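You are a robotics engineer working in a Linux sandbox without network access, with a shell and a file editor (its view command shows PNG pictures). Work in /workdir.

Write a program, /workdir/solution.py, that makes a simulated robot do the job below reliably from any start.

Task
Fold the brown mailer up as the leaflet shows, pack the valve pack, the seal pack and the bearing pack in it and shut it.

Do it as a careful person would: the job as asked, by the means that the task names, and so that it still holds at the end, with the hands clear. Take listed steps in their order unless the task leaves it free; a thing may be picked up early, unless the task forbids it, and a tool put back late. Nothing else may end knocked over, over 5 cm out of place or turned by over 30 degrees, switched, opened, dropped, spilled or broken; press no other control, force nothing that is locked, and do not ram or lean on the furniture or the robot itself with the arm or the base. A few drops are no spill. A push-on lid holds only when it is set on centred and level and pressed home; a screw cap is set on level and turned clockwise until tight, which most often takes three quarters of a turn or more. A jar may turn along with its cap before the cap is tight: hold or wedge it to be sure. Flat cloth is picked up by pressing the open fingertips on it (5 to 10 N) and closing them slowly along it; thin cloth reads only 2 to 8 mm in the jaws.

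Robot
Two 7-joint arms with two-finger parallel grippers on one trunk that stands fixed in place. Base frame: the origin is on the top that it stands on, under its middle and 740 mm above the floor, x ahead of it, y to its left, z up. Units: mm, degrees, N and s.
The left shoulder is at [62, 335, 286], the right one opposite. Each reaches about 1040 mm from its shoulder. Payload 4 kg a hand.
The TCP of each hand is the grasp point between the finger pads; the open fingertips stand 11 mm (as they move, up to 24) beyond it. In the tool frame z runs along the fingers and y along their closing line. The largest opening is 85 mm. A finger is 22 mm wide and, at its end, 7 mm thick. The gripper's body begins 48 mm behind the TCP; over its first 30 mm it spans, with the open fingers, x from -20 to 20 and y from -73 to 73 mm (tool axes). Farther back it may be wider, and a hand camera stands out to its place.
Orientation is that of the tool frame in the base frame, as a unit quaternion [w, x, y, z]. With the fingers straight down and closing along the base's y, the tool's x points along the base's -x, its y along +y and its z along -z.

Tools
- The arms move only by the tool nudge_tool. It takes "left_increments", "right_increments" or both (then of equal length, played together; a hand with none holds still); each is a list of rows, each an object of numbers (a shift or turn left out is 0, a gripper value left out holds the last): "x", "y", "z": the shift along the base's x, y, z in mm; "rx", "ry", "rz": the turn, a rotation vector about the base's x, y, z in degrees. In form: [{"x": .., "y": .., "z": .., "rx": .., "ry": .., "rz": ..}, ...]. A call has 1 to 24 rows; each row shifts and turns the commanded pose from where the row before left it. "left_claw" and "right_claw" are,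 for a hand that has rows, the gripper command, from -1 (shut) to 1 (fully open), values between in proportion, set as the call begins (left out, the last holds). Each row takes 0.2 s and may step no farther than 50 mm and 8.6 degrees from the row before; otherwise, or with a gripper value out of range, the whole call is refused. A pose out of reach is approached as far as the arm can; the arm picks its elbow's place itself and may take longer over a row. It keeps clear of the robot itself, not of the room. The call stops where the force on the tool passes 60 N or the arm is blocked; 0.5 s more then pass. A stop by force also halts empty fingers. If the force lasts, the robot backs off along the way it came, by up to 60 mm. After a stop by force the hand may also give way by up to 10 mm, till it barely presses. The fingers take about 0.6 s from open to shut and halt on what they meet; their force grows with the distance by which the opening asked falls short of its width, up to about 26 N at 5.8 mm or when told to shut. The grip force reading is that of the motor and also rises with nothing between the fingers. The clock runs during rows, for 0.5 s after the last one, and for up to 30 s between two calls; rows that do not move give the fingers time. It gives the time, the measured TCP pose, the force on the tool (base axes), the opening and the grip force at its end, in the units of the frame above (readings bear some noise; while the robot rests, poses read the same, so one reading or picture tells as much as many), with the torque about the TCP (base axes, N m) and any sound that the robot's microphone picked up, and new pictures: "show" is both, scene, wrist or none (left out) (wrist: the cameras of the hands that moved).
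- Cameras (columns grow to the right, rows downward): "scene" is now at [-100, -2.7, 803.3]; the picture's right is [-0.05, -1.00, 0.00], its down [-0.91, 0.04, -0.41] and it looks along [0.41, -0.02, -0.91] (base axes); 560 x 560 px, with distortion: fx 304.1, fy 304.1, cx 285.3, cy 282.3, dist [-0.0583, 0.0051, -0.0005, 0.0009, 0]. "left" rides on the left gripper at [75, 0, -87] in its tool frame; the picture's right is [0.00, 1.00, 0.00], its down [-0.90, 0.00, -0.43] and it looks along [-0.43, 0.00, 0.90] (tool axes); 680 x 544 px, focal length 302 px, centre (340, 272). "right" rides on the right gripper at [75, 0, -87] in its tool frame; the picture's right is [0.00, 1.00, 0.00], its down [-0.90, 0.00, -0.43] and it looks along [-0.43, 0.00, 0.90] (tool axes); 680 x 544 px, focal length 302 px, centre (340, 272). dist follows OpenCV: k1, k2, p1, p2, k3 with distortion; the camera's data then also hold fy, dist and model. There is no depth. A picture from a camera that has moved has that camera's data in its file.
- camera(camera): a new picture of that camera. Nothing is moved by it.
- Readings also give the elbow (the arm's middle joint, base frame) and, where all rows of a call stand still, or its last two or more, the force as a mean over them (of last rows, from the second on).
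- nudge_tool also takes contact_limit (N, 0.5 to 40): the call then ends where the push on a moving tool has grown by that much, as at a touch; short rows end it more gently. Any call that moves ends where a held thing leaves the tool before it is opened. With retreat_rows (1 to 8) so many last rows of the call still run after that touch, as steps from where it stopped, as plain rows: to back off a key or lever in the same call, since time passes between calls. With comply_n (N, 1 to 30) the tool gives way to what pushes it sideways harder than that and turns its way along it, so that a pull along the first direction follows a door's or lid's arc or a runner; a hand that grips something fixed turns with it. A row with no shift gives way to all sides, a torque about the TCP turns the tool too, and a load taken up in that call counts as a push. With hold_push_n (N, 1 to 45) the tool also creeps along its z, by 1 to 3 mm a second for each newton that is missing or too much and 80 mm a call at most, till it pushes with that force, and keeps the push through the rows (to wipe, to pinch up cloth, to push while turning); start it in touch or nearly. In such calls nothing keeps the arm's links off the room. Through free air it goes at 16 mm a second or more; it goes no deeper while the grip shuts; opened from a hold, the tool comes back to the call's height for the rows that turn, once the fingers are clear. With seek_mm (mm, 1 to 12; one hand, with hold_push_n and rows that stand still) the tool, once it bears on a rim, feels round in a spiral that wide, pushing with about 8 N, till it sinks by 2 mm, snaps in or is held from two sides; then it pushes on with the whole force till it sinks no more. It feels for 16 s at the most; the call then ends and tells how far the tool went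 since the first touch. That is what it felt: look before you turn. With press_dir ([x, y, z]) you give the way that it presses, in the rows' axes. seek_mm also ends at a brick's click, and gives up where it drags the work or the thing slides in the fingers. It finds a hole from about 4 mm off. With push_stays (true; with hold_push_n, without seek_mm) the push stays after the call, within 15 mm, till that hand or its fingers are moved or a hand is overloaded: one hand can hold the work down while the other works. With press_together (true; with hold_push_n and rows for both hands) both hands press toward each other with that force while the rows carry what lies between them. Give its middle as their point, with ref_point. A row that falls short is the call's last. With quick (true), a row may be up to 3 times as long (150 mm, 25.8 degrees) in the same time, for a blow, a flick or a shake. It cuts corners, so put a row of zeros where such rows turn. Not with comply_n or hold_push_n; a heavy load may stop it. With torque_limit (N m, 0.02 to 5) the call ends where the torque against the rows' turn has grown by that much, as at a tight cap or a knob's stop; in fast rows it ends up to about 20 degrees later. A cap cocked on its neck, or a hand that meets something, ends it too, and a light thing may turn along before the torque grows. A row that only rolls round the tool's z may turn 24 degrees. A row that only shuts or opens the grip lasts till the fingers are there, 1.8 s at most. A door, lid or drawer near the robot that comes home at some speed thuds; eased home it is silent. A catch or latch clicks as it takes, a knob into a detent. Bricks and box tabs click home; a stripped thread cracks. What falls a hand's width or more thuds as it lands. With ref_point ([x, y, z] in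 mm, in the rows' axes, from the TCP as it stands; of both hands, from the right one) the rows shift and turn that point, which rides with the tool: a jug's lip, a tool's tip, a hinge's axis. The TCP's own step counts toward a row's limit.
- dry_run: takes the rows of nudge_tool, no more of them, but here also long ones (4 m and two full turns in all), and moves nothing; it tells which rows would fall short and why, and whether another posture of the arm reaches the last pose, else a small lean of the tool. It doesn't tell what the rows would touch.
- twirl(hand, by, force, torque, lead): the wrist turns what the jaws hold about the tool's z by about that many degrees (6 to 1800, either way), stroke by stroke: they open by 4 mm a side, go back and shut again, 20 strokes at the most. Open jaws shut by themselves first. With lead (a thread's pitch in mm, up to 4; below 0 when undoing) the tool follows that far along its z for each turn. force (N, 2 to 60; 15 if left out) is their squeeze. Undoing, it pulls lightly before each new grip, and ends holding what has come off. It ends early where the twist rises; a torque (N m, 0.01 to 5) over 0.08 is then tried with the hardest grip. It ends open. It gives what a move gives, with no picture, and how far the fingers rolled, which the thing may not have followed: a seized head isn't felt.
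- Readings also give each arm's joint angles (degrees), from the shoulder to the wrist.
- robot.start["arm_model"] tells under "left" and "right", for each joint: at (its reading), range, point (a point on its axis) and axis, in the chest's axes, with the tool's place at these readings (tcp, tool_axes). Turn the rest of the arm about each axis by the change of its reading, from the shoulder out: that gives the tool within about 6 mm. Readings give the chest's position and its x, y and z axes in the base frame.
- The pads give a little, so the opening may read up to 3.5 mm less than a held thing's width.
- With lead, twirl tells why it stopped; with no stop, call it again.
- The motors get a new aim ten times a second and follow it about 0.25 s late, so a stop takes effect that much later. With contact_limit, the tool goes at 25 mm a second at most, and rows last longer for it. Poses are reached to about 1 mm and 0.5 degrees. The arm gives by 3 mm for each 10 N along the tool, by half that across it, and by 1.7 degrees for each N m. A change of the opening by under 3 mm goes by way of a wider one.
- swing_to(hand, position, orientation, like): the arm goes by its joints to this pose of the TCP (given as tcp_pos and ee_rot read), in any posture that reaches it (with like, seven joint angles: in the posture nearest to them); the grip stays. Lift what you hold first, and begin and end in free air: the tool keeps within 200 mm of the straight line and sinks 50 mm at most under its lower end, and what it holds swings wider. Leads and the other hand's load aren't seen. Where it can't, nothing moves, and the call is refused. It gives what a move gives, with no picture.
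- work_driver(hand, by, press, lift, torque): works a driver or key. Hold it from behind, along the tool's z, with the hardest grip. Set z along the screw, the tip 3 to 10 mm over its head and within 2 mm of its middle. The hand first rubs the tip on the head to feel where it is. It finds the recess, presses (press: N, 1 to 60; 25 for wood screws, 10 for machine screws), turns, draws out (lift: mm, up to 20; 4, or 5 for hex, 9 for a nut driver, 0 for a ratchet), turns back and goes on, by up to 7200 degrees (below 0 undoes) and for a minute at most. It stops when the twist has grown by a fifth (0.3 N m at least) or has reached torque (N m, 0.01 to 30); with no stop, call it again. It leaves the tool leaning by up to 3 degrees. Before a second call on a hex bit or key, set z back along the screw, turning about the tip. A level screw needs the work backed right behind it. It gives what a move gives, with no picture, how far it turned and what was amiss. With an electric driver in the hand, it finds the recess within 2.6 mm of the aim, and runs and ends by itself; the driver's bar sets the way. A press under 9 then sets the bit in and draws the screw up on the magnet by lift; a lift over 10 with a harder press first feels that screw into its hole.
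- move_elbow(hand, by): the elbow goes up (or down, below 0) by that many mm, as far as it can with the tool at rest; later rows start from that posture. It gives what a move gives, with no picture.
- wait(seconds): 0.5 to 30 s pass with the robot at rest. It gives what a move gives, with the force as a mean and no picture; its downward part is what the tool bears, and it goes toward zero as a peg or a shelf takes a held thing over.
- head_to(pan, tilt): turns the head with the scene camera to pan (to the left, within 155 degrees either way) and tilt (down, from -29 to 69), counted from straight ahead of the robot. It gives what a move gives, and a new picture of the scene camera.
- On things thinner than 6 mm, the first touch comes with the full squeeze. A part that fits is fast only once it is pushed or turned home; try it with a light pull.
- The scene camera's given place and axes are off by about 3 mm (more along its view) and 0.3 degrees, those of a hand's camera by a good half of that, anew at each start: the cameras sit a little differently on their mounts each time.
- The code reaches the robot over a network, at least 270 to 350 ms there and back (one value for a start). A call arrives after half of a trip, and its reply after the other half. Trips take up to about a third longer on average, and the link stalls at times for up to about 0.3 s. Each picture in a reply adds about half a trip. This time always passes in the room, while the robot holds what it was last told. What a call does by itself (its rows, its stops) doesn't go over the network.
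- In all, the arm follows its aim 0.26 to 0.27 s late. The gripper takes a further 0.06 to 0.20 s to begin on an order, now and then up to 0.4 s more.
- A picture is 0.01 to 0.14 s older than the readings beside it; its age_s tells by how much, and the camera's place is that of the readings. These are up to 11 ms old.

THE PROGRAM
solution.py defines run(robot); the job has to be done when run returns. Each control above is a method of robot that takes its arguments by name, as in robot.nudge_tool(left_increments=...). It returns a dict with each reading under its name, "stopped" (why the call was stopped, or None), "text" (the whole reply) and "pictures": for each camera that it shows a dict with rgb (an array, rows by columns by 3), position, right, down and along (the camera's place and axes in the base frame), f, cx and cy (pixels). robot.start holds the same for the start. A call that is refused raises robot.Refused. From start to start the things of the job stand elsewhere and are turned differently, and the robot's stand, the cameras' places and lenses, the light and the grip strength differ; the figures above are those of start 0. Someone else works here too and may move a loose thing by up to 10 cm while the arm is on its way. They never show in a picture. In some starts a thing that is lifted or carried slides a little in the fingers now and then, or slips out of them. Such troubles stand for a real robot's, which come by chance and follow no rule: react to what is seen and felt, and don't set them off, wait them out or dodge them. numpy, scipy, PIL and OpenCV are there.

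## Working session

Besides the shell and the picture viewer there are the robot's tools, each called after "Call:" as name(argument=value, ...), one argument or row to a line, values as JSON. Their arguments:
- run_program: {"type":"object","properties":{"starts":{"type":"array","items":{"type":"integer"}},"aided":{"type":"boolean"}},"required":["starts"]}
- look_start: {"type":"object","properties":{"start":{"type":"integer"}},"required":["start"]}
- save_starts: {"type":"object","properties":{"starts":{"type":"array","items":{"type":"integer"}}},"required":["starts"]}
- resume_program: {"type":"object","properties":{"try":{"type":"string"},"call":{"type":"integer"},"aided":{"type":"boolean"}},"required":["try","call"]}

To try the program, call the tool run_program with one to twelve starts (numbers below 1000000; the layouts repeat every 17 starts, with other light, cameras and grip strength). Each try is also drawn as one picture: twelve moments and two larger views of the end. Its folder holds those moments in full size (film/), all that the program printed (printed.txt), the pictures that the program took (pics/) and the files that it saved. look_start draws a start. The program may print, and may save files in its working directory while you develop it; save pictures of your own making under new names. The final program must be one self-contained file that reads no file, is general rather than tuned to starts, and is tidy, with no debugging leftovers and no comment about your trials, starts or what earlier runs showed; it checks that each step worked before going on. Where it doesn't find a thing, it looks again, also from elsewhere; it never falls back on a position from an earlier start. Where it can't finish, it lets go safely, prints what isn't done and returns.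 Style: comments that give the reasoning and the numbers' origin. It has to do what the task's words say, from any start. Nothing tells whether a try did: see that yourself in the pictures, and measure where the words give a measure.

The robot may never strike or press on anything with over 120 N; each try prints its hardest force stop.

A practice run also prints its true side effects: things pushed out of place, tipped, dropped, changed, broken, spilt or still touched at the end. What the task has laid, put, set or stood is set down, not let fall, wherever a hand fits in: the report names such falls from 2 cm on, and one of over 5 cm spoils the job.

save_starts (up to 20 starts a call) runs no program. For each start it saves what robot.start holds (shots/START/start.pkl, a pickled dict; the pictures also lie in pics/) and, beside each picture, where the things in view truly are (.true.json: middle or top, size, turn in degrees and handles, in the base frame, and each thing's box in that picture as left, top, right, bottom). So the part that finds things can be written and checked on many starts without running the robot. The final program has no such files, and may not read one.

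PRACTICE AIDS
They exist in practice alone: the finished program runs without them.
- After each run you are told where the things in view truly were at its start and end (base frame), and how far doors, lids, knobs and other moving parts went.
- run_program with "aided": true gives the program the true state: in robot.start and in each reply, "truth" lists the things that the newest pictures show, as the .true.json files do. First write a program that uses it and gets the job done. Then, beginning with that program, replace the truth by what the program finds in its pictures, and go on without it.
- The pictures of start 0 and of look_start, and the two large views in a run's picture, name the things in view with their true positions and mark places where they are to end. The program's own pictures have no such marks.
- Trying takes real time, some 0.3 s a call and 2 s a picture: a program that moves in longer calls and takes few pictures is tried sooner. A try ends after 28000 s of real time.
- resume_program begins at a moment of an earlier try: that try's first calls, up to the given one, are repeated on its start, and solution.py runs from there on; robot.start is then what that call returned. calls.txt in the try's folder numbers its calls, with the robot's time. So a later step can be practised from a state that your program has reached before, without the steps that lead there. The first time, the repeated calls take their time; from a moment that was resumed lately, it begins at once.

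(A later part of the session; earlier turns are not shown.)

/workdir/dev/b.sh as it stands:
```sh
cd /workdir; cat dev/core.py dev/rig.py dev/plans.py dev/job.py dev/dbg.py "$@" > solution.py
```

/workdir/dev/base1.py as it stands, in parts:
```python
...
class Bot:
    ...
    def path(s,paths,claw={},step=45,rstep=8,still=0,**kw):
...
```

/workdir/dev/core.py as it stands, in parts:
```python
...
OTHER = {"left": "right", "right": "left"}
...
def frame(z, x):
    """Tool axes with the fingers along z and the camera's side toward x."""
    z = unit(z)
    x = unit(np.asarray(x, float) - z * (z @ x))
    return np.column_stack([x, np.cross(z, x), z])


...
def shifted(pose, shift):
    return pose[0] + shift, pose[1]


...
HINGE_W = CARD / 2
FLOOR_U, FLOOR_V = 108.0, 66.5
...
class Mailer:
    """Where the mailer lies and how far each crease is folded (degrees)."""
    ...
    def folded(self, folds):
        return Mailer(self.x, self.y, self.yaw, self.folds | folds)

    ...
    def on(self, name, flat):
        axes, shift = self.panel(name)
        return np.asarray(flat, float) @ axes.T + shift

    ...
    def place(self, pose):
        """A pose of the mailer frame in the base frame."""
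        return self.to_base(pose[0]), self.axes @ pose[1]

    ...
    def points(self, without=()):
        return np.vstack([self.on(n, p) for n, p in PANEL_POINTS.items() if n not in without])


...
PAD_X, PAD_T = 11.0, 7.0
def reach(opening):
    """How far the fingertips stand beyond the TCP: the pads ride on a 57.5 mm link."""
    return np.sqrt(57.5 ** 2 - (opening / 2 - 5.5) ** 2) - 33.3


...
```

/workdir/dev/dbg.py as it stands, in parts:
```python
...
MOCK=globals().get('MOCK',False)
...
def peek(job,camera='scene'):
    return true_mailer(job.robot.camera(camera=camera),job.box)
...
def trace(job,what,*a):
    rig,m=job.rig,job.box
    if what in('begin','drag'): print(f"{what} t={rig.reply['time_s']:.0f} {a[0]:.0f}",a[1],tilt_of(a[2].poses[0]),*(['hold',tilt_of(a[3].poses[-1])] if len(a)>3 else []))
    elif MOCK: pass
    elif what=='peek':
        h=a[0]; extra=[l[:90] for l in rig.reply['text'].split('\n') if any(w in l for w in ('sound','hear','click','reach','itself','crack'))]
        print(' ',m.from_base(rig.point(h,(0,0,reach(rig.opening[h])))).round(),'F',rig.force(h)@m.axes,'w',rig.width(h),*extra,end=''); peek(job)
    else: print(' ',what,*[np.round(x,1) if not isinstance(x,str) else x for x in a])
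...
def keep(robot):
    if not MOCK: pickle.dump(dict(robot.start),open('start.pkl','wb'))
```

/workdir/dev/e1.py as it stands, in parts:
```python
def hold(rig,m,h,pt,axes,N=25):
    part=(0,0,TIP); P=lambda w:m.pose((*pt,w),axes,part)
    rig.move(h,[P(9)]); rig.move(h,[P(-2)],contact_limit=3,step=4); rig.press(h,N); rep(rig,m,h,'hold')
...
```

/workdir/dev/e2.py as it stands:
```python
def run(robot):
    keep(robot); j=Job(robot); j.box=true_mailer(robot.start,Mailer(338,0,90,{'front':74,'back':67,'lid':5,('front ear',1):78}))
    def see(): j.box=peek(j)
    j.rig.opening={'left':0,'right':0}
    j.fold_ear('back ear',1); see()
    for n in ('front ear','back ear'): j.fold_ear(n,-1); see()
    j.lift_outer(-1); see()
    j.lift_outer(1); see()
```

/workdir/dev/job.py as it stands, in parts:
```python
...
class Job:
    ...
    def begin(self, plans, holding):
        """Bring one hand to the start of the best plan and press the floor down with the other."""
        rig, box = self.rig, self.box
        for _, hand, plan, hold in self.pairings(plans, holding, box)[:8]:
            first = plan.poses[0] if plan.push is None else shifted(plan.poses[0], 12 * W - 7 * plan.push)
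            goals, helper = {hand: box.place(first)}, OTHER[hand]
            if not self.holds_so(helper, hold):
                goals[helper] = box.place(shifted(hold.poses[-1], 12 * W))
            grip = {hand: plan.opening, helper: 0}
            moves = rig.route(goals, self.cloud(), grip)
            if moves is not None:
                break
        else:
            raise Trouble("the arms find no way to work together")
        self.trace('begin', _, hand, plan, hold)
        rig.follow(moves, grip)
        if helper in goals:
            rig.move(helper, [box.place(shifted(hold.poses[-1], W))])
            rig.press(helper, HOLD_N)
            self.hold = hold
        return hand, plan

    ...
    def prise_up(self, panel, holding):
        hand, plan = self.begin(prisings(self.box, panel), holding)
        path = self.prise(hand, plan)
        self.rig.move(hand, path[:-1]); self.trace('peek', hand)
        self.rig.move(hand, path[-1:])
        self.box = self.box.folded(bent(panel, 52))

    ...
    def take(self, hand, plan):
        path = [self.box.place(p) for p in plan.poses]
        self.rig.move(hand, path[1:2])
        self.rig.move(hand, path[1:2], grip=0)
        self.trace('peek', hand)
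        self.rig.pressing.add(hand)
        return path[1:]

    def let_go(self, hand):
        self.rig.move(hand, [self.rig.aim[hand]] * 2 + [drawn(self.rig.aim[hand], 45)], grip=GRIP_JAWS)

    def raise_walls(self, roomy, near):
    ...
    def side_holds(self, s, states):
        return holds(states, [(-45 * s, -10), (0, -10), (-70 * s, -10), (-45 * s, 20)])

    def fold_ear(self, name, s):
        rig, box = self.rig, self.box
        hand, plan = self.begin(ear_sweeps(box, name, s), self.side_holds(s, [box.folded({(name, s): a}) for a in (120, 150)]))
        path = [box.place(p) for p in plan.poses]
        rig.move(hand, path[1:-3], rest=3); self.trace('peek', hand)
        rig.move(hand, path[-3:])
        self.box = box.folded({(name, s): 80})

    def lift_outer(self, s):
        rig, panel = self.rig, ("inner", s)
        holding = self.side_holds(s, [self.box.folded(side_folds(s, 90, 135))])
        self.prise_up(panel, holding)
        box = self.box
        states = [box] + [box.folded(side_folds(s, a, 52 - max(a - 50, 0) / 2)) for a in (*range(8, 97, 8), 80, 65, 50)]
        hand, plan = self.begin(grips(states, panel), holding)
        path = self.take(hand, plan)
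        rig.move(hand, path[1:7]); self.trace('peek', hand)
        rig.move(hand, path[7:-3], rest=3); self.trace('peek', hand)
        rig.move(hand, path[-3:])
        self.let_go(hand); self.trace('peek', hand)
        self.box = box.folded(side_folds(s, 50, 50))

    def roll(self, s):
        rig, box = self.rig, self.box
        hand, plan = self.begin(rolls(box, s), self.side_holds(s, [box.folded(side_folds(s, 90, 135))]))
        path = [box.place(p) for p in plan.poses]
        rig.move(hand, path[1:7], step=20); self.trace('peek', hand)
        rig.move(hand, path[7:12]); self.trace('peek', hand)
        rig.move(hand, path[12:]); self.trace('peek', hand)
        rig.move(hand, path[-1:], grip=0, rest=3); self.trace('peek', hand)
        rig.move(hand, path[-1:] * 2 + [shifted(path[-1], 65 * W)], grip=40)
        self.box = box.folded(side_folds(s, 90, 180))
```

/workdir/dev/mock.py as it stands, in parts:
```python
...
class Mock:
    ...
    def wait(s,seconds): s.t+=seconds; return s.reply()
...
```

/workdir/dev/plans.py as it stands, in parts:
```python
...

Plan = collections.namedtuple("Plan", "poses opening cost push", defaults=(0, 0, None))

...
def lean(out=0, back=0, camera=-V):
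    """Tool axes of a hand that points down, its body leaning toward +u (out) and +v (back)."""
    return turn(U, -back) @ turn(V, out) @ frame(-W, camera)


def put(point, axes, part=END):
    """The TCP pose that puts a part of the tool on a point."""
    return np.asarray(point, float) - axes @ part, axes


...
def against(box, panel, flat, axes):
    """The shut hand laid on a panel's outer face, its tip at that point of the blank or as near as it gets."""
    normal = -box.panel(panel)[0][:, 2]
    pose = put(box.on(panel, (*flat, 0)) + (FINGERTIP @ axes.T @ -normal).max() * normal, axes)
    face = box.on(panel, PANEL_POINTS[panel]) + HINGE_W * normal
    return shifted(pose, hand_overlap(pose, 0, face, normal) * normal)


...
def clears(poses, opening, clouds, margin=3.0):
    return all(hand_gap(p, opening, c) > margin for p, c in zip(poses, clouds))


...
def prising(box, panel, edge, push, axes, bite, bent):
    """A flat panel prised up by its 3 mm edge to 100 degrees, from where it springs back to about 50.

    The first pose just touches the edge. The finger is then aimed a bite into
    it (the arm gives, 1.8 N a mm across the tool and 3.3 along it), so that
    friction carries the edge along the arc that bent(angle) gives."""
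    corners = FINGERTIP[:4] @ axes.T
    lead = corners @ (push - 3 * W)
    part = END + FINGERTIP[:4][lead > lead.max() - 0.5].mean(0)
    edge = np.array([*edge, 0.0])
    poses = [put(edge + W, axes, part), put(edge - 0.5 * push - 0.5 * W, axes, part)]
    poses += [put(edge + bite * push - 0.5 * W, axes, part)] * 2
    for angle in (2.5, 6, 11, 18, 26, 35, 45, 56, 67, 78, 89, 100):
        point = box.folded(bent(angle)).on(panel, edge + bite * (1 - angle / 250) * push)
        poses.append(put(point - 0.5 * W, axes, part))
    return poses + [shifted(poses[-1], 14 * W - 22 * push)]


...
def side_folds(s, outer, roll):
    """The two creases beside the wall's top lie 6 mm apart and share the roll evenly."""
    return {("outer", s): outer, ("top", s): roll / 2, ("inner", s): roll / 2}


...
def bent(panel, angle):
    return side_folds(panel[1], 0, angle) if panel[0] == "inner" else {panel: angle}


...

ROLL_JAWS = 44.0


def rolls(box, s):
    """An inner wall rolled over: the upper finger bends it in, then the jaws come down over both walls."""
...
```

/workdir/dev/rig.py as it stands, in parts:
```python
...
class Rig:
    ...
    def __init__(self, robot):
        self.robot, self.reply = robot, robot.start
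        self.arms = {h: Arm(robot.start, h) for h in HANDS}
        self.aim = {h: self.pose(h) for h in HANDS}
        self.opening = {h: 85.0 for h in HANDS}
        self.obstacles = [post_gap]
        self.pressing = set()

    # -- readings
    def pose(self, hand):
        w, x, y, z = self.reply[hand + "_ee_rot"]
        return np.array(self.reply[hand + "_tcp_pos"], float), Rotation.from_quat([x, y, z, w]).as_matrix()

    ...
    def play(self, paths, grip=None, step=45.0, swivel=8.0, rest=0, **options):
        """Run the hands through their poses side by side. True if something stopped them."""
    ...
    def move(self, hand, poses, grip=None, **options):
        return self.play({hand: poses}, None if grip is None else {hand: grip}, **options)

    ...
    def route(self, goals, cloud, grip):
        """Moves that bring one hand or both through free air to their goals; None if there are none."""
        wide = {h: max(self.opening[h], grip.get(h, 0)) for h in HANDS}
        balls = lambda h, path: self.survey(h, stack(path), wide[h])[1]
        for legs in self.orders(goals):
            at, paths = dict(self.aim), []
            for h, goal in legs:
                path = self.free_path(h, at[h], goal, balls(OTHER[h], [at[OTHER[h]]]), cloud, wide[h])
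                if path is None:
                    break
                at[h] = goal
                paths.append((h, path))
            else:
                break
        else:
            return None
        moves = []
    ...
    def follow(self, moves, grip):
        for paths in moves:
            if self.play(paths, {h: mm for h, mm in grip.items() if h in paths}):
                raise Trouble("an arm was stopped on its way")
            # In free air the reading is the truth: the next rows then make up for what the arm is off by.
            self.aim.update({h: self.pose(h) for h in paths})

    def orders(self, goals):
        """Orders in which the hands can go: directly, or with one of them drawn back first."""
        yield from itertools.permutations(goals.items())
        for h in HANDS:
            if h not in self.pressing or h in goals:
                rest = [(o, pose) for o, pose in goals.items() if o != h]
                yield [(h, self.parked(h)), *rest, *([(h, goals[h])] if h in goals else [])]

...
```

```bash
cd /workdir
python3 - <<'E'
p='dev/rig.py'; s=open(p).read()
s=s.replace("        self.pressing = set()\n","        self.pressing, self.gripping = set(), set()\n")
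s=s.replace('''            at, paths = dict(self.aim), []
            for h, goal in legs:
''','''            at, paths = dict(self.aim), []
            at.update({h: shifted(at[h], 13 * W) for h, _ in legs if h in self.pressing})
            for h, goal in legs:
''')
s=s.replace('''        for paths in moves:
            if self.play(''','''        for paths in moves:
            # A pressing hand is aimed 12 mm into the table and would drag the card along: it lifts first.
            for h in self.pressing & set(paths):
                self.move(h, [shifted(self.aim[h], 25 * W)])
                self.aim[h] = self.pose(h)
            if self.play(''')
s=s.replace("            if h not in self.pressing or h in goals:","            if h not in self.pressing | self.gripping or h in goals:")
open(p,'w').write(s)
p='dev/job.py'; s=open(p).read()
s=s.replace('''        self.rig.pressing.add(hand)
        return path[1:]''','''        self.rig.gripping.add(hand)
        return path[1:]''').replace("        rig.pressing.add(hand)\n","")
s=s.replace('''    def let_go(self, hand):
''','''    def let_go(self, hand):
        self.rig.gripping.discard(hand)
''')
s=s.replace("bent(panel, 52)","bent(panel, 58)").replace("52 - max(a - 50, 0) / 2","58 - max(a - 50, 0) / 2")
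open(p,'w').write(s)
p='dev/plans.py'; s=open(p).read()
s=s.replace('''    """The two creases beside the wall's top lie 6 mm apart and share the roll evenly."""
    return {("outer", s): outer, ("top", s): roll / 2, ("inner", s): roll / 2}''','''    """Of the two creases beside the wall's top, the one next to the inner wall gives first."""
    return {("outer", s): outer, ("top", s): max(roll - 100, 0) * 9 / 8, ("inner", s): min(roll, 100) - max(roll - 100, 0) / 8}''')
s=s.replace("(2.5, 6, 11, 18, 26, 35, 45, 56, 67, 78, 89, 100)","(2.5, 6, 11, 18, 26, 35, 45, 56, 67, 79, 91, 103, 115)")
s=s.replace("to 100 degrees, from where it springs back to about 50","to 115 degrees, from where it springs back to about 58")
open(p,'w').write(s)
p='dev/e2.py'; s=open(p).read()
s=s.replace("    j.fold_ear('back ear',1)","    j.rig.pressing.add('right'); j.hold=Plan([put((0,0,0),frame(-W,U))])\n    j.fold_ear('back ear',1)")
open(p,'w').write(s)
E
cp runs/029_start12/start.pkl dev/s028.pkl; sh dev/b.sh dev/e2.py; FROM=dev/s028.pkl python3 dev/mock.py 12 2>&1 | grep -v '^ '
```

```text
begin t=147 25 left lean(26,-22,-v)@[162. 119.  19.] hold lean(-0,-0,-v)@[-70. -10.   3.]
begin t=11 28 right lean(-12,-0,-u)@[-164. -101.   30.] hold lean(-0,-0,-v)@[ 45. -10.   3.]
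begin t=26 28 right lean(-38,-19,-u)@[-161.  122.   18.] hold lean(-0,-0,-v)@[ 45. -10.   3.]
begin t=34 38 right lean(-0,-15,-u)@[-250.    7.    3.] hold lean(-0,-0,-v)@[ 45. -10.   3.]
begin t=45 15 right lean(-32,-30,-v)@[-216.  -25.   62.] hold lean(22,-0,+u)@[45. 20.  7.]
begin t=64 23 left lean(-0,-15,+u)@[250.   7.   3.] hold lean(-0,-0,-v)@[-45. -10.   3.]
begin t=81 1 left lean(32,-30,-v)@[216. -25.  62.] hold lean(-0,22,+u)@[-70. -10.   6.]
start 12 sim 101 calls 55 pics 5 cpu 11.4
```

Call:
resume_program(
  try="028_start12",
  call=69,
  aided=true,
)

```text
start 12: the program ran to its end; ended at 273 s after 68 calls; force stops 0; side effects: spares mailer is still touched; picture: runs/030_start12/film.png
truly, at the start (base frame, mm): brown mailer middle [265.0, -62.0, 2.0], turned 105.0 degrees; valve pack middle [279.0, -392.0, 10.0], turned 102.0 degrees; brown mailer inside top [262.0, -63.0, 3.0], turned 105.0 degrees; seal pack middle [171.0, -310.0, 9.0], turned 112.0 degrees; bearing pack middle [71.0, 183.0, 9.0], turned 96.0 degrees; brown mailer left inner wall middle [320.0, -264.0, 2.0], turned to 0.0 degrees (shut 90.0, open 0.0); brown mailer front wall middle [360.0, -36.0, 2.0], turned to 0.0 degrees (shut 90.0, open 0.0); brown mailer left front ear middle [394.0, -167.0, 2.0], turned to -0.0 degrees (shut 90.0, open 0.0); brown mailer left wall top middle [311.0, -231.0, 2.0], turned to 0.0 degrees (shut 90.0, open 0.0); brown mailer left outer wall middle [302.0, -197.0, 2.0], turned to 0.0 degrees (shut 90.0, open 0.0); brown mailer right front ear middle [324.0, 93.0, 2.0], turned to -0.0 degrees (shut 90.0, open 0.0); brown mailer left back ear middle [207.0, -217.0, 2.0], turned to 0.0 degrees (shut 90.0, open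 0.0)
truly, at the end (base frame, mm): brown mailer middle [337.0, 1.0, 2.0], turned 90.0 degrees; valve pack middle [279.0, -392.0, 10.0], turned 102.0 degrees; brown mailer inside top [333.0, 1.0, 3.0], turned 90.0 degrees; seal pack middle [171.0, -310.0, 9.0], turned 112.0 degrees; bearing pack middle [71.0, 183.0, 9.0], turned 96.0 degrees; brown mailer left outer wall middle [336.0, -129.0, 25.0], turned to 47.9 degrees (shut 90.0, open 0.0); brown mailer right inner wall middle [338.0, 149.0, 83.0], turned to 55.3 degrees (shut 90.0, open 0.0); brown mailer left back ear middle [286.0, -109.0, 40.0], turned to 79.8 degrees (shut 90.0, open 0.0); brown mailer left wall top middle [336.0, -152.0, 51.0], turned to 0.6 degrees (shut 90.0, open 0.0); brown mailer left inner wall middle [336.0, -147.0, 84.0], turned to 55.5 degrees (shut 90.0, open 0.0); brown mailer right wall top middle [338.0, 154.0, 51.0], turned to 0.9 degrees (shut 90.0, open 0.0); brown mailer front wall middle [413.0, 0.0, 31.0], turned to 72.0 degrees (shut 90.0, open 0.0); brown mailer right front ear middle [386.0, 112.0, 39.0], turned to 77.6 degrees (shut 90.0, open 0.0); brown mailer back wall middle [259.0, 1.0, 31.0], turned to 68.6 degrees (shut 90.0, open 0.0); brown mailer right outer wall middle [338.0, 130.0, 25.0], turned to 47.6 degrees (shut 90.0, open 0.0); brown mailer right back ear middle [288.0, 111.0, 40.0], turned to 80.9 degrees (shut 90.0, open 0.0)
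truly, parts that move: brown mailer left inner wall turns from 90 (shut) to 0 (open) degrees: 0 at the start, 0 to 107.9 on the way, 55.5 at the end; brown mailer front wall turns from 90 (shut) to 0 (open) degrees: 0 at the start, 0 to 73.6 on the way, 72 at the end; brown mailer left front ear turns from 90 (shut) to 0 (open) degrees: -0 at the start, -0.4 to 143.9 on the way, 77.5 at the end; brown mailer left wall top turns from 90 (shut) to 0 (open) degrees: 0 at the start, 0 to 5.6 on the way, 0.6 at the end; brown mailer left outer wall turns from 90 (shut) to 0 (open) degrees: 0 at the start, 0 to 95.3 on the way, 47.9 at the end; brown mailer right front ear turns from 90 (shut) to 0 (open) degrees: -0 at the start, -0 to 102.8 on the way, 77.6 at the end; brown mailer left back ear turns from 90 (shut) to 0 (open) degrees: 0 at the start, 0 to 147.7 on the way, 79.8 at the end; brown mailer right outer wall turns from 90 (shut) to 0 (open) degrees: 0.1 at the start, 0 to 94.1 on the way, 47.6 at the end
   T X=335 back=67 fe+=78 front=74 yaw=90
begin t=147 25 left lean(26,-22,-v)@[162. 120.  19.] hold lean(-0,-0,-v)@[-70. -10.   3.]
  [70. 46. 37.] F [1.2 0.4 0.4] w 0.0   T back=69 be+=150
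   T Y=1 be+=81
begin t=161 28 right lean(-12,-0,-u)@[-163. -102.   30.] hold lean(-0,-0,-v)@[ 45. -10.   3.]
  [-73. -38.  35.] F [-1.   0.5 -0.6] w 0.2   T X=336 Y=0 fe-=144
   T fe-=78
begin t=179 33 right lean(-38,-19,-v)@[-163.  111.   24.] hold lean(-0,-0,-v)@[ 45. -10.   3.]
  [-71.  45.  36.] F [-1.  -0.  -0.9] w 0.2   T back=71 be-=148 lid=5
   T back=69 be-=80
begin t=192 37 right lean(-0,-15,+u)@[-250.    7.    3.] hold lean(-0,-0,-v)@[ 45. -10.   3.]
  edge -0.2
  bite [-17.6  -1.1   1.5]
  [-165.    7.   59.] F [ 0.1 -0.1  4.9] w 0.2   T i-=108 t-=6
begin t=208 17 right lean(-32,-30,-v)@[-216.  -25.   62.] hold lean(22,-0,+u)@[45. 20.  7.]
  [-193.   -0.   25.] F [-0.1  0.4 -0.1] w 3.4   T i-=56 t-=2
  [-147.   -0.   81.] F [-0.5 -0.4 -2. ] w 3.0   T o-=48
  [-84.  -1.  92.] F [-3.3 -3.1 -2.5] w 3.3   T be-=104 fe-=107 front=72 i-=36 o-=95 t-=0
  [-131.  -23.  119.] F [-0.   0.2  0.1] w 30.2   T be-=80 fe-=78 i-=56 o-=48
   T 
begin t=229 23 left lean(-0,-15,+u)@[250.   7.   3.] hold lean(-0,-0,-v)@[-45. -10.   3.]
  edge -0.3
  bite [16.8 -2.7  0.9]
  [165.   8.  59.] F [-0.4  0.1  4.4] w 0.0   T i+=107 t+=6
begin t=249 4 left lean(32,-30,-v)@[216. -25.  62.] hold lean(-12,-0,-u)@[-70. -10.   5.]
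  [194.   0.  25.] F [-1.6  0.6  1.3] w 3.1   T X=337 i+=56 t+=1
  [148.   0.  80.] F [-0.8 -0.6 -2.8] w 3.1   T Y=1 o+=47 t+=2
  [85.  0. 93.] F [ 2.4  0.1 -0.9] w 2.7   T be+=101 fe+=103 i+=37 o+=94 t+=0
  [134. -21. 119.] F [ 0.4 -0.2 -0.7] w 29.9   T fe+=78 i+=55 o+=48
   T
```

```bash
cd /workdir
tail -2 runs/030_start12/calls.txt
cat > dev/e2.py <<'E'
def run(robot):
    F={'front':72,'back':69,'lid':5}
    for s in (1,-1): F|={('front ear',s):78,('back ear',s):80}|side_folds(s,48,55)
    keep(robot); j=Job(robot); j.box=Mailer(337,1,90,F)
    def see(): j.box=peek(j)
    j.rig.opening={'left':30,'right':0}
    j.rig.pressing.add('right'); j.hold=Plan([put((0,0,0),frame(-W,U))])
    j.roll(1); see()
    j.roll(-1); see()
E
sh dev/b.sh dev/e2.py; FROM=dev/s028.pkl python3 dev/mock.py 12 2>&1 | grep -v '^ '
```

```text
136 271.7 s camera
137 272.2 s camera
begin t=147 23 left lean(45,-16,-v)@[209.  -7.  77.] hold lean(-0,-0,-v)@[-45.  20.   3.]
begin t=16 22 right lean(-45,-8,-v)@[-209.   -8.   77.] hold lean(-0,-0,+u)@[ 70. -10.   3.]
start 12 sim 35 calls 20 pics 2 cpu 2.8
```

View /workdir/runs/030_start12/film.png

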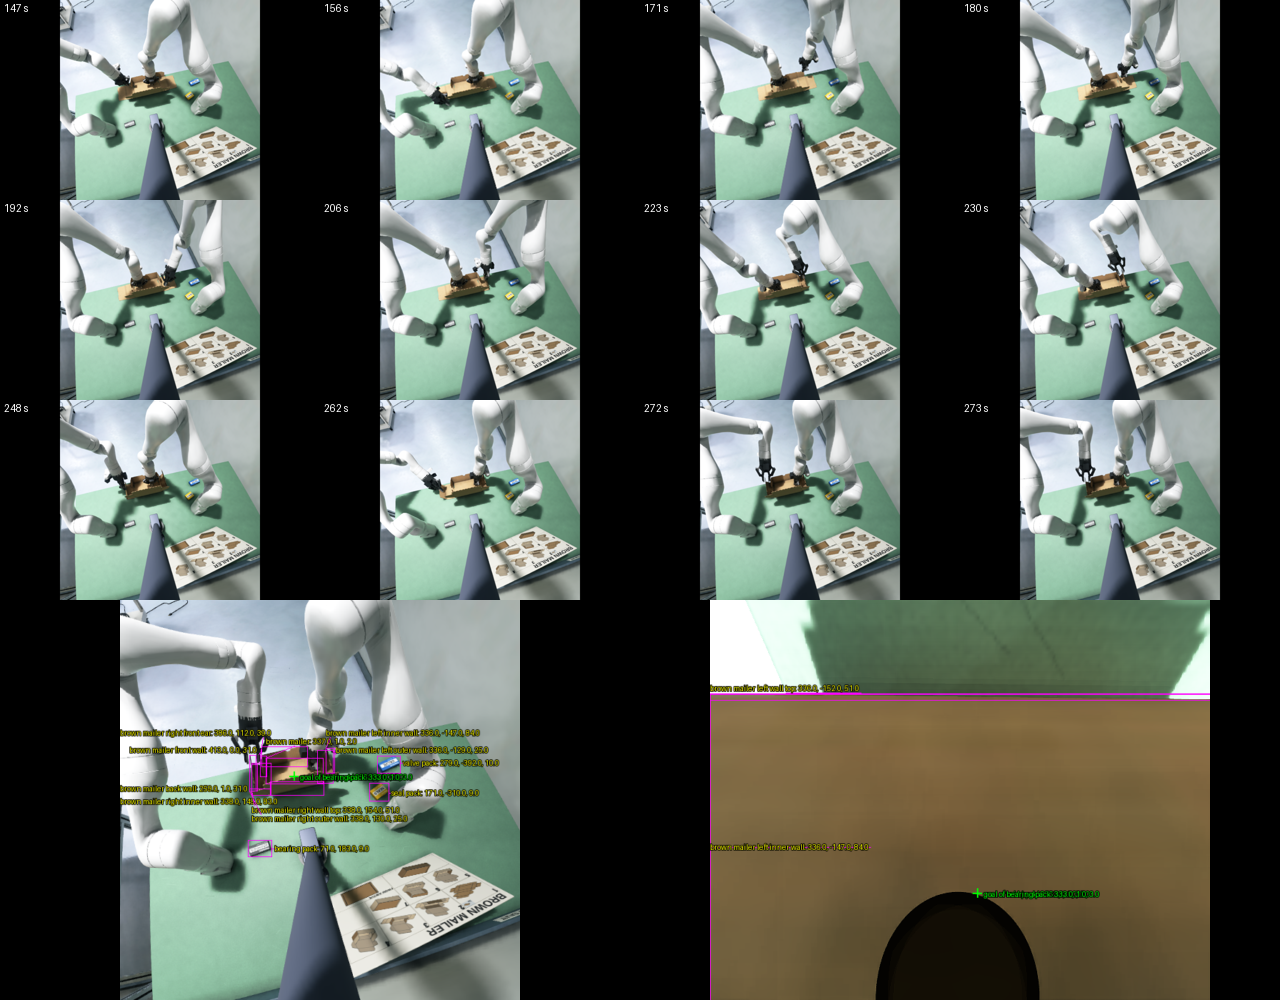

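Call:
resume_program(
  try="030_start12",
  call=137,
  aided=true,
)

```text
start 12: the program crashed; ended at 298 s after 16 calls; force stops 1, the hardest at 60 N; side effects: spares mailer right inner is still touched; picture: runs/031_start12/film.png
truly, at the start (base frame, mm): brown mailer middle [265.0, -62.0, 2.0], turned 105.0 degrees; valve pack middle [279.0, -392.0, 10.0], turned 102.0 degrees; brown mailer inside top [262.0, -63.0, 3.0], turned 105.0 degrees; seal pack middle [171.0, -310.0, 9.0], turned 112.0 degrees; bearing pack middle [71.0, 183.0, 9.0], turned 96.0 degrees; brown mailer left inner wall middle [320.0, -264.0, 2.0], turned to 0.0 degrees (shut 90.0, open 0.0); brown mailer front wall middle [360.0, -36.0, 2.0], turned to 0.0 degrees (shut 90.0, open 0.0); brown mailer left front ear middle [394.0, -167.0, 2.0], turned to -0.0 degrees (shut 90.0, open 0.0); brown mailer left wall top middle [311.0, -231.0, 2.0], turned to 0.0 degrees (shut 90.0, open 0.0); brown mailer left outer wall middle [302.0, -197.0, 2.0], turned to 0.0 degrees (shut 90.0, open 0.0); brown mailer right front ear middle [324.0, 93.0, 2.0], turned to -0.0 degrees (shut 90.0, open 0.0); brown mailer left back ear middle [207.0, -217.0, 2.0], turned to 0.0 degrees (shut 90.0, open 0.0)
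truly, at the end (base frame, mm): brown mailer middle [341.0, -38.0, 2.0], turned 89.0 degrees; valve pack middle [279.0, -392.0, 10.0], turned 102.0 degrees; brown mailer inside top [337.0, -38.0, 3.0], turned 89.0 degrees; seal pack middle [171.0, -310.0, 9.0], turned 112.0 degrees; bearing pack middle [71.0, 183.0, 9.0], turned 96.0 degrees; brown mailer right inner wall middle [343.0, 91.0, 86.0], turned to 64.3 degrees (shut 90.0, open 0.0); brown mailer right wall top middle [344.0, 107.0, 58.0], turned to 2.6 degrees (shut 90.0, open 0.0); brown mailer lid middle [239.0, -36.0, 124.0], turned to 5.4 degrees (shut 90.0, open 0.0); brown mailer right outer wall middle [343.0, 88.0, 28.0], turned to 57.2 degrees (shut 90.0, open 0.0); brown mailer right front ear middle [392.0, 73.0, 39.0], turned to 77.6 degrees (shut 90.0, open 0.0); brown mailer right back ear middle [295.0, 73.0, 40.0], turned to 80.9 degrees (shut 90.0, open 0.0); brown mailer back wall middle [264.0, -36.0, 31.0], turned to 70.9 degrees (shut 90.0, open 0.0); brown mailer right lid wing middle [241.0, 85.0, 126.0], turned to 0.4 degrees (shut 90.0, open 0.0); brown mailer front wall middle [418.0, -39.0, 31.0], turned to 71.5 degrees (shut 90.0, open 0.0); brown mailer left back ear middle [291.0, -148.0, 40.0], turned to 78.4 degrees (shut 90.0, open 0.0); brown mailer left lid wing middle [236.0, -156.0, 126.0], turned to 0.5 degrees (shut 90.0, open 0.0)
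truly, parts that move: brown mailer left inner wall turns from 90 (shut) to 0 (open) degrees: 0 at the start, 0 to 108 on the way, 55 at the end; brown mailer front wall turns from 90 (shut) to 0 (open) degrees: 0 at the start, 0 to 73.6 on the way, 71.5 at the end; brown mailer left front ear turns from 90 (shut) to 0 (open) degrees: -0 at the start, -0.4 to 144 on the way, 77.2 at the end; brown mailer left wall top turns from 90 (shut) to 0 (open) degrees: 0 at the start, 0 to 5.3 on the way, 0.7 at the end; brown mailer left outer wall turns from 90 (shut) to 0 (open) degrees: 0 at the start, 0 to 95.3 on the way, 45.8 at the end; brown mailer right front ear turns from 90 (shut) to 0 (open) degrees: -0 at the start, -0 to 104 on the way, 77.6 at the end; brown mailer left back ear turns from 90 (shut) to 0 (open) degrees: 0 at the start, 0 to 147 on the way, 78.4 at the end; brown mailer right outer wall turns from 90 (shut) to 0 (open) degrees: 0.1 at the start, 0 to 94.5 on the way, 57.2 at the end
begin t=271 21 left lean(45,-16,-v)@[209.  -7.  77.] hold lean(-0,-0,-v)@[-45.  20.   3.]
  [94. -8. 56.] F [1.1 0.3 2. ] w 45.1   T X=337 back=69 be+=91 be-=79 fe+=90 fe-=78 front=72 i+=88 o+=90 o-=48 t+=6 yaw=90
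  [79. -2. 37.] F [ 2.3 -0.3  6.1] w 69.7   T X=340 Y=-5 be+=90 fe+=90 i+=94 o-=47 yaw=91
  [90. -6. 27.] F [-1.2 -0.5  7. ] w 60.2   T X=345 Y=1 back=70 yaw=92
  [94. -6. 26.] F [ 1.9 -1.3  4.8] w 57.7   T X=346 Y=5 i+=95 o-=46 yaw=93
   T Y=6 i+=96
begin t=293 13 right lean(-45,-16,-v)@[-209.   -7.   77.] hold lean(22,-0,+u)@[  0. -10.   7.]
WHY an arm was stopped on its way plans 8 holds 18 ranked {'left': (0, 18), 'right': (3, 18)} pairs 3
WHY left lean(1,-15,-v)@[94. -1. 86.] [[137.6  22.5  13.6  82.8]] can leave True
WHY right lean(-1,1,-v)@[-47.  29.  94.] [[93.8 18.6 25.  95.8]] can leave True
WHY 13 right lean(-45,-16,-v)@[-209.   -7.   77.] lean(22,-0,+u)@[  0. -10.   7.]
WHY 11 right lean(-45,-0,-v)@[-209.   -8.   77.] lean(22,-0,+u)@[  0. -10.   7.]
WHY 10 right lean(-45,-8,-v)@[-209.   -8.   77.] lean(22,-0,+u)@[  0. -10.   7.]
Traceback (most recent call last):
  File "solution.py", line 1058, in run
    j.roll(-1); see()
    ~~~~~~^^^^
  File "solution.py", line 990, in roll
    hand, plan = self.begin(rolls(box, s), self.side_holds(s, [box.folded(side_folds(s, 90, 135))]))
                 ~~~~~~~~~~^^^^^^^^^^^^^^^^^^^^^^^^^^^^^^^^^^^^^^^^^^^^^^^^^^^^^^^^^^^^^^^^^^^^^^^^^
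  File "solution.py", line 1039, in begin_why
    try: return _begin(job,plans,holding,*a,**k)
                ~~~~~~^^^^^^^^^^^^^^^^^^^^^^^^^^
  File "solution.py", line 868, in begin
    rig.follow(moves, grip)
    ~~~~~~~~~~^^^^^^^^^^^^^
  File "solution.py", line 526, in follow
    raise Trouble("an arm was stopped on its way")
<run_path>.Trouble: an arm was stopped on its way
```

```bash
cd /workdir
sed -n '50,62p' runs/028_start12/calls.txt
cat > dev/e3.py <<'E'
def run(robot):
    keep(robot); j=Job(robot); rig=j.rig; box=j.box=Mailer(335,1,90,{'front':51,'back':67,'lid':5})
    rig.opening={'left':0,'right':0}
    P=[box.place(against(box.folded({'front':a}),'front',(-70,-FLOOR_V-47),lean(0,-10,-V))) for a in (141,128,115,102,89,76,60)]
    for t in (8,10,20,30,30):
        robot.wait(seconds=t); print('held',t,robot.wait(seconds=.5)['right_contact_force'],end=''); peek(j)
        rig.move('right',P[1:]); peek(j)
        rig.move('right',P[::-1])
    rig.move('right',P[1:])
    for t in (10,30,30): robot.wait(seconds=t); peek(j)
E
sh dev/b.sh dev/e3.py
```

```text
50 107.9 s camera
51 110.8 s nudge_tool
52 112.7 s nudge_tool
53 113.1 s camera
54 113.6 s camera
55 120.7 s nudge_tool
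56 121.8 s nudge_tool
57 123.7 s nudge_tool
58 128.8 s nudge_tool
59 129.2 s camera
60 131.0 s nudge_tool
61 131.4 s camera
62 140.1 s nudge_tool
```

Call:
resume_program(
  try="028_start12",
  call=59,
  aided=true,
)

```text
start 12: the program ran to its end; ended at 340 s after 37 calls; force stops 0; side effects: spares mailer is still touched; picture: runs/032_start12/film.png
truly, at the start (base frame, mm): brown mailer middle [265.0, -62.0, 2.0], turned 105.0 degrees; valve pack middle [279.0, -392.0, 10.0], turned 102.0 degrees; brown mailer inside top [262.0, -63.0, 3.0], turned 105.0 degrees; seal pack middle [171.0, -310.0, 9.0], turned 112.0 degrees; bearing pack middle [71.0, 183.0, 9.0], turned 96.0 degrees; brown mailer left inner wall middle [320.0, -264.0, 2.0], turned to 0.0 degrees (shut 90.0, open 0.0); brown mailer front wall middle [360.0, -36.0, 2.0], turned to 0.0 degrees (shut 90.0, open 0.0); brown mailer left front ear middle [394.0, -167.0, 2.0], turned to -0.0 degrees (shut 90.0, open 0.0); brown mailer left wall top middle [311.0, -231.0, 2.0], turned to 0.0 degrees (shut 90.0, open 0.0); brown mailer left outer wall middle [302.0, -197.0, 2.0], turned to 0.0 degrees (shut 90.0, open 0.0); brown mailer right front ear middle [324.0, 93.0, 2.0], turned to -0.0 degrees (shut 90.0, open 0.0); brown mailer left back ear middle [207.0, -217.0, 2.0], turned to 0.0 degrees (shut 90.0, open 0.0)
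truly, at the end (base frame, mm): brown mailer middle [334.0, -3.0, 2.0], turned 88.0 degrees; valve pack middle [279.0, -392.0, 10.0], turned 102.0 degrees; brown mailer inside top [330.0, -2.0, 3.0], turned 88.0 degrees; seal pack middle [171.0, -310.0, 9.0], turned 112.0 degrees; bearing pack middle [71.0, 183.0, 9.0], turned 96.0 degrees; brown mailer front wall middle [404.0, -5.0, 33.0], turned to 83.8 degrees (shut 90.0, open 0.0); brown mailer right outer wall middle [339.0, 137.0, 2.0], turned to 0.2 degrees (shut 90.0, open 0.0); brown mailer right back ear middle [260.0, 135.0, 29.0], turned to 0.0 degrees (shut 90.0, open 0.0); brown mailer left front ear middle [399.0, -140.0, 32.0], turned to -0.8 degrees (shut 90.0, open 0.0); brown mailer back wall middle [255.0, 0.0, 31.0], turned to 66.9 degrees (shut 90.0, open 0.0); brown mailer right wall top middle [340.0, 172.0, 2.0], turned to -0.0 degrees (shut 90.0, open 0.0); brown mailer right front ear middle [409.0, 130.0, 32.0], turned to -0.8 degrees (shut 90.0, open 0.0); brown mailer right lid wing middle [227.0, 122.0, 123.0], turned to 0.3 degrees (shut 90.0, open 0.0); brown mailer right inner wall middle [341.0, 206.0, 2.0], turned to -0.0 degrees (shut 90.0, open 0.0); brown mailer left outer wall middle [329.0, -143.0, 2.0], turned to 0.0 degrees (shut 90.0, open 0.0); brown mailer lid middle [223.0, 1.0, 121.0], turned to 5.2 degrees (shut 90.0, open 0.0)
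truly, parts that move: brown mailer left inner wall turns from 90 (shut) to 0 (open) degrees: 0 at the start, 0 to 0 on the way, -0 at the end; brown mailer front wall turns from 90 (shut) to 0 (open) degrees: 0 at the start, -53.6 to 140.7 on the way, 83.8 at the end; brown mailer left front ear turns from 90 (shut) to 0 (open) degrees: -0 at the start, -12.2 to 0.2 on the way, -0.8 at the end; brown mailer left wall top turns from 90 (shut) to 0 (open) degrees: 0 at the start, 0 to 0 on the way, -0 at the end; brown mailer left outer wall turns from 90 (shut) to 0 (open) degrees: 0 at the start, -0.7 to 0.3 on the way, 0 at the end; brown mailer right front ear turns from 90 (shut) to 0 (open) degrees: -0 at the start, -12.2 to 0.2 on the way, -0.8 at the end; brown mailer left back ear turns from 90 (shut) to 0 (open) degrees: 0 at the start, 0 to 0.5 on the way, 0.2 at the end; brown mailer back wall turns from 90 (shut) to 0 (open) degrees: -0.4 at the start, -0.4 to 139.1 on the way, 66.9 at the end
held 8 [5.7, -2.1, 2.3]   T X=335 back=67 fe+=-9 fe-=-9 front=139 yaw=90
   T fe+=-1 fe-=-1 front=83 lid=5
held 10 [5.9, -1.5, 3.5]   T fe+=-12 fe-=-12 front=141 yaw=89
   T fe+=-1 fe-=-1 front=84
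held 20 [5.2, -2.2, 3.8]   T X=334 Y=-1 fe+=-12 fe-=-12 front=141
   T fe+=-1 fe-=-1 front=84
held 30 [5.3, -1.5, 3.6]   T fe+=-11 fe-=-11 front=140
   T Y=-2 fe+=-1 fe-=-1 front=84
held 30 [4.2, -1.6, 2.8]   T X=333 fe+=-9 fe-=-9 front=139 yaw=88
   T fe+=-1 fe-=-1 front=84
   T 
   T X=334
   T Y=-3
```

```bash
cd /workdir
python3 - <<'E'
p='dev/plans.py'; s=open(p).read()
s=s.replace('"poses opening cost push", defaults=(0, 0, None))','"poses opening cost push jaws", defaults=(0, 0, None, ()))')
s=s.replace('''ROLL_JAWS = 44.0
''','''def ear_holds(box, s):
    """Both long walls drawn upright and the box held down, by two fingertips on the top edges of this side's ears.

    The ears stand 5 mm too high for the roll while the walls lean out, and
    friction locks them there. They are also carried inward, so that the press
    falls inside the floor's edge and the box cannot tip."""
    goal = {"front": 93, "back": 93, ("front ear", s): 112, ("back ear", s): 112}
    plans = []
    for out, camera in itertools.product((0, -10, 10), (U, -U)):
        poses, jaws = [], []
        for share, press in ((0, -1), (0, 5), (0.35, 5), (0.7, 5), (1, 5)):
            state = box.folded({n: box.folds[n] + share * (a - box.folds[n]) for n, a in goal.items()})
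            front, back = (state.on((n, s), (s * 151, k * 120, HINGE_W)) for n, k in (("front ear", -1), ("back ear", 1)))
            jaws.append(min(back[1] - front[1] - PAD_T, 85))
            tips = (front + back) / 2 + (abs(front - back)[2] / 2 - press) * W
            poses.append(put(tips, lean(s * out, 0, camera), reach(jaws[-1]) * W))
        if clears(poses[:1], jaws[0], [box.points(without=[("front ear", s), ("back ear", s)])], 0):
            plans.append(Plan(poses, jaws[0], abs(out) / 6, jaws=jaws))
    return plans


ROLL_JAWS = 44.0
''')
open(p,'w').write(s)
p='dev/job.py'; s=open(p).read()
s=s.replace("goals[helper] = box.place(shifted(hold.poses[-1], 12 * W))","goals[helper] = box.place(shifted(hold.poses[0], 12 * W))")
s=s.replace("grip = {hand: plan.opening, helper: 0}","grip = {hand: plan.opening, helper: hold.opening}")
s=s.replace('''            rig.move(helper, [box.place(shifted(hold.poses[-1], W))])
''','''            for pose, jaws in zip(hold.poses[1:], hold.jaws[1:]):
                rig.move(helper, [box.place(pose)], grip=jaws, step=6); self.trace('peek', helper)
            if not hold.jaws:
                rig.move(helper, [box.place(shifted(hold.poses[0], W))])
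''')
s=s.replace('''    def roll(self, s):
        rig, box = self.rig, self.box
        hand, plan = self.begin(rolls(box, s), self.side_holds(s, [box.folded(side_folds(s, 90, 135))]))
''','''    def roll(self, s):
        rig, box = self.rig, self.box
        first = box.folds["top", -s] < 60
        holding = ear_holds(box, -s) if first else self.side_holds(s, [box.folded(side_folds(s, 90, a)) for a in (90, 135)])
        hand, plan = self.begin(rolls(box.folded({"back": 92}), s), holding)
        self.trace('peek', OTHER[hand])
''')
open(p,'w').write(s)
p='dev/e2.py'; s=open(p).read()
s=s.replace("    j.roll(-1); see()","    if not MOCK and j.box.folds['top',1]<60: return\n    j.roll(-1); see()")
open(p,'w').write(s)
E
cp runs/031_start12/start.pkl dev/s030.pkl; sh dev/b.sh dev/e2.py; FROM=dev/s030.pkl python3 dev/mock.py 12 2>&1 | grep -v '^ '
```

```text
begin t=271 24 left lean(45,-8,-v)@[209.  -8.  77.] hold lean(-0,-0,-u)@[-88.   0.  47.]
begin t=22 20 right lean(-45,-8,-v)@[-209.   -8.   77.] hold lean(-0,-0,+u)@[ 70. -10.   3.]
start 12 sim 42 calls 23 pics 2 cpu 2.0
```

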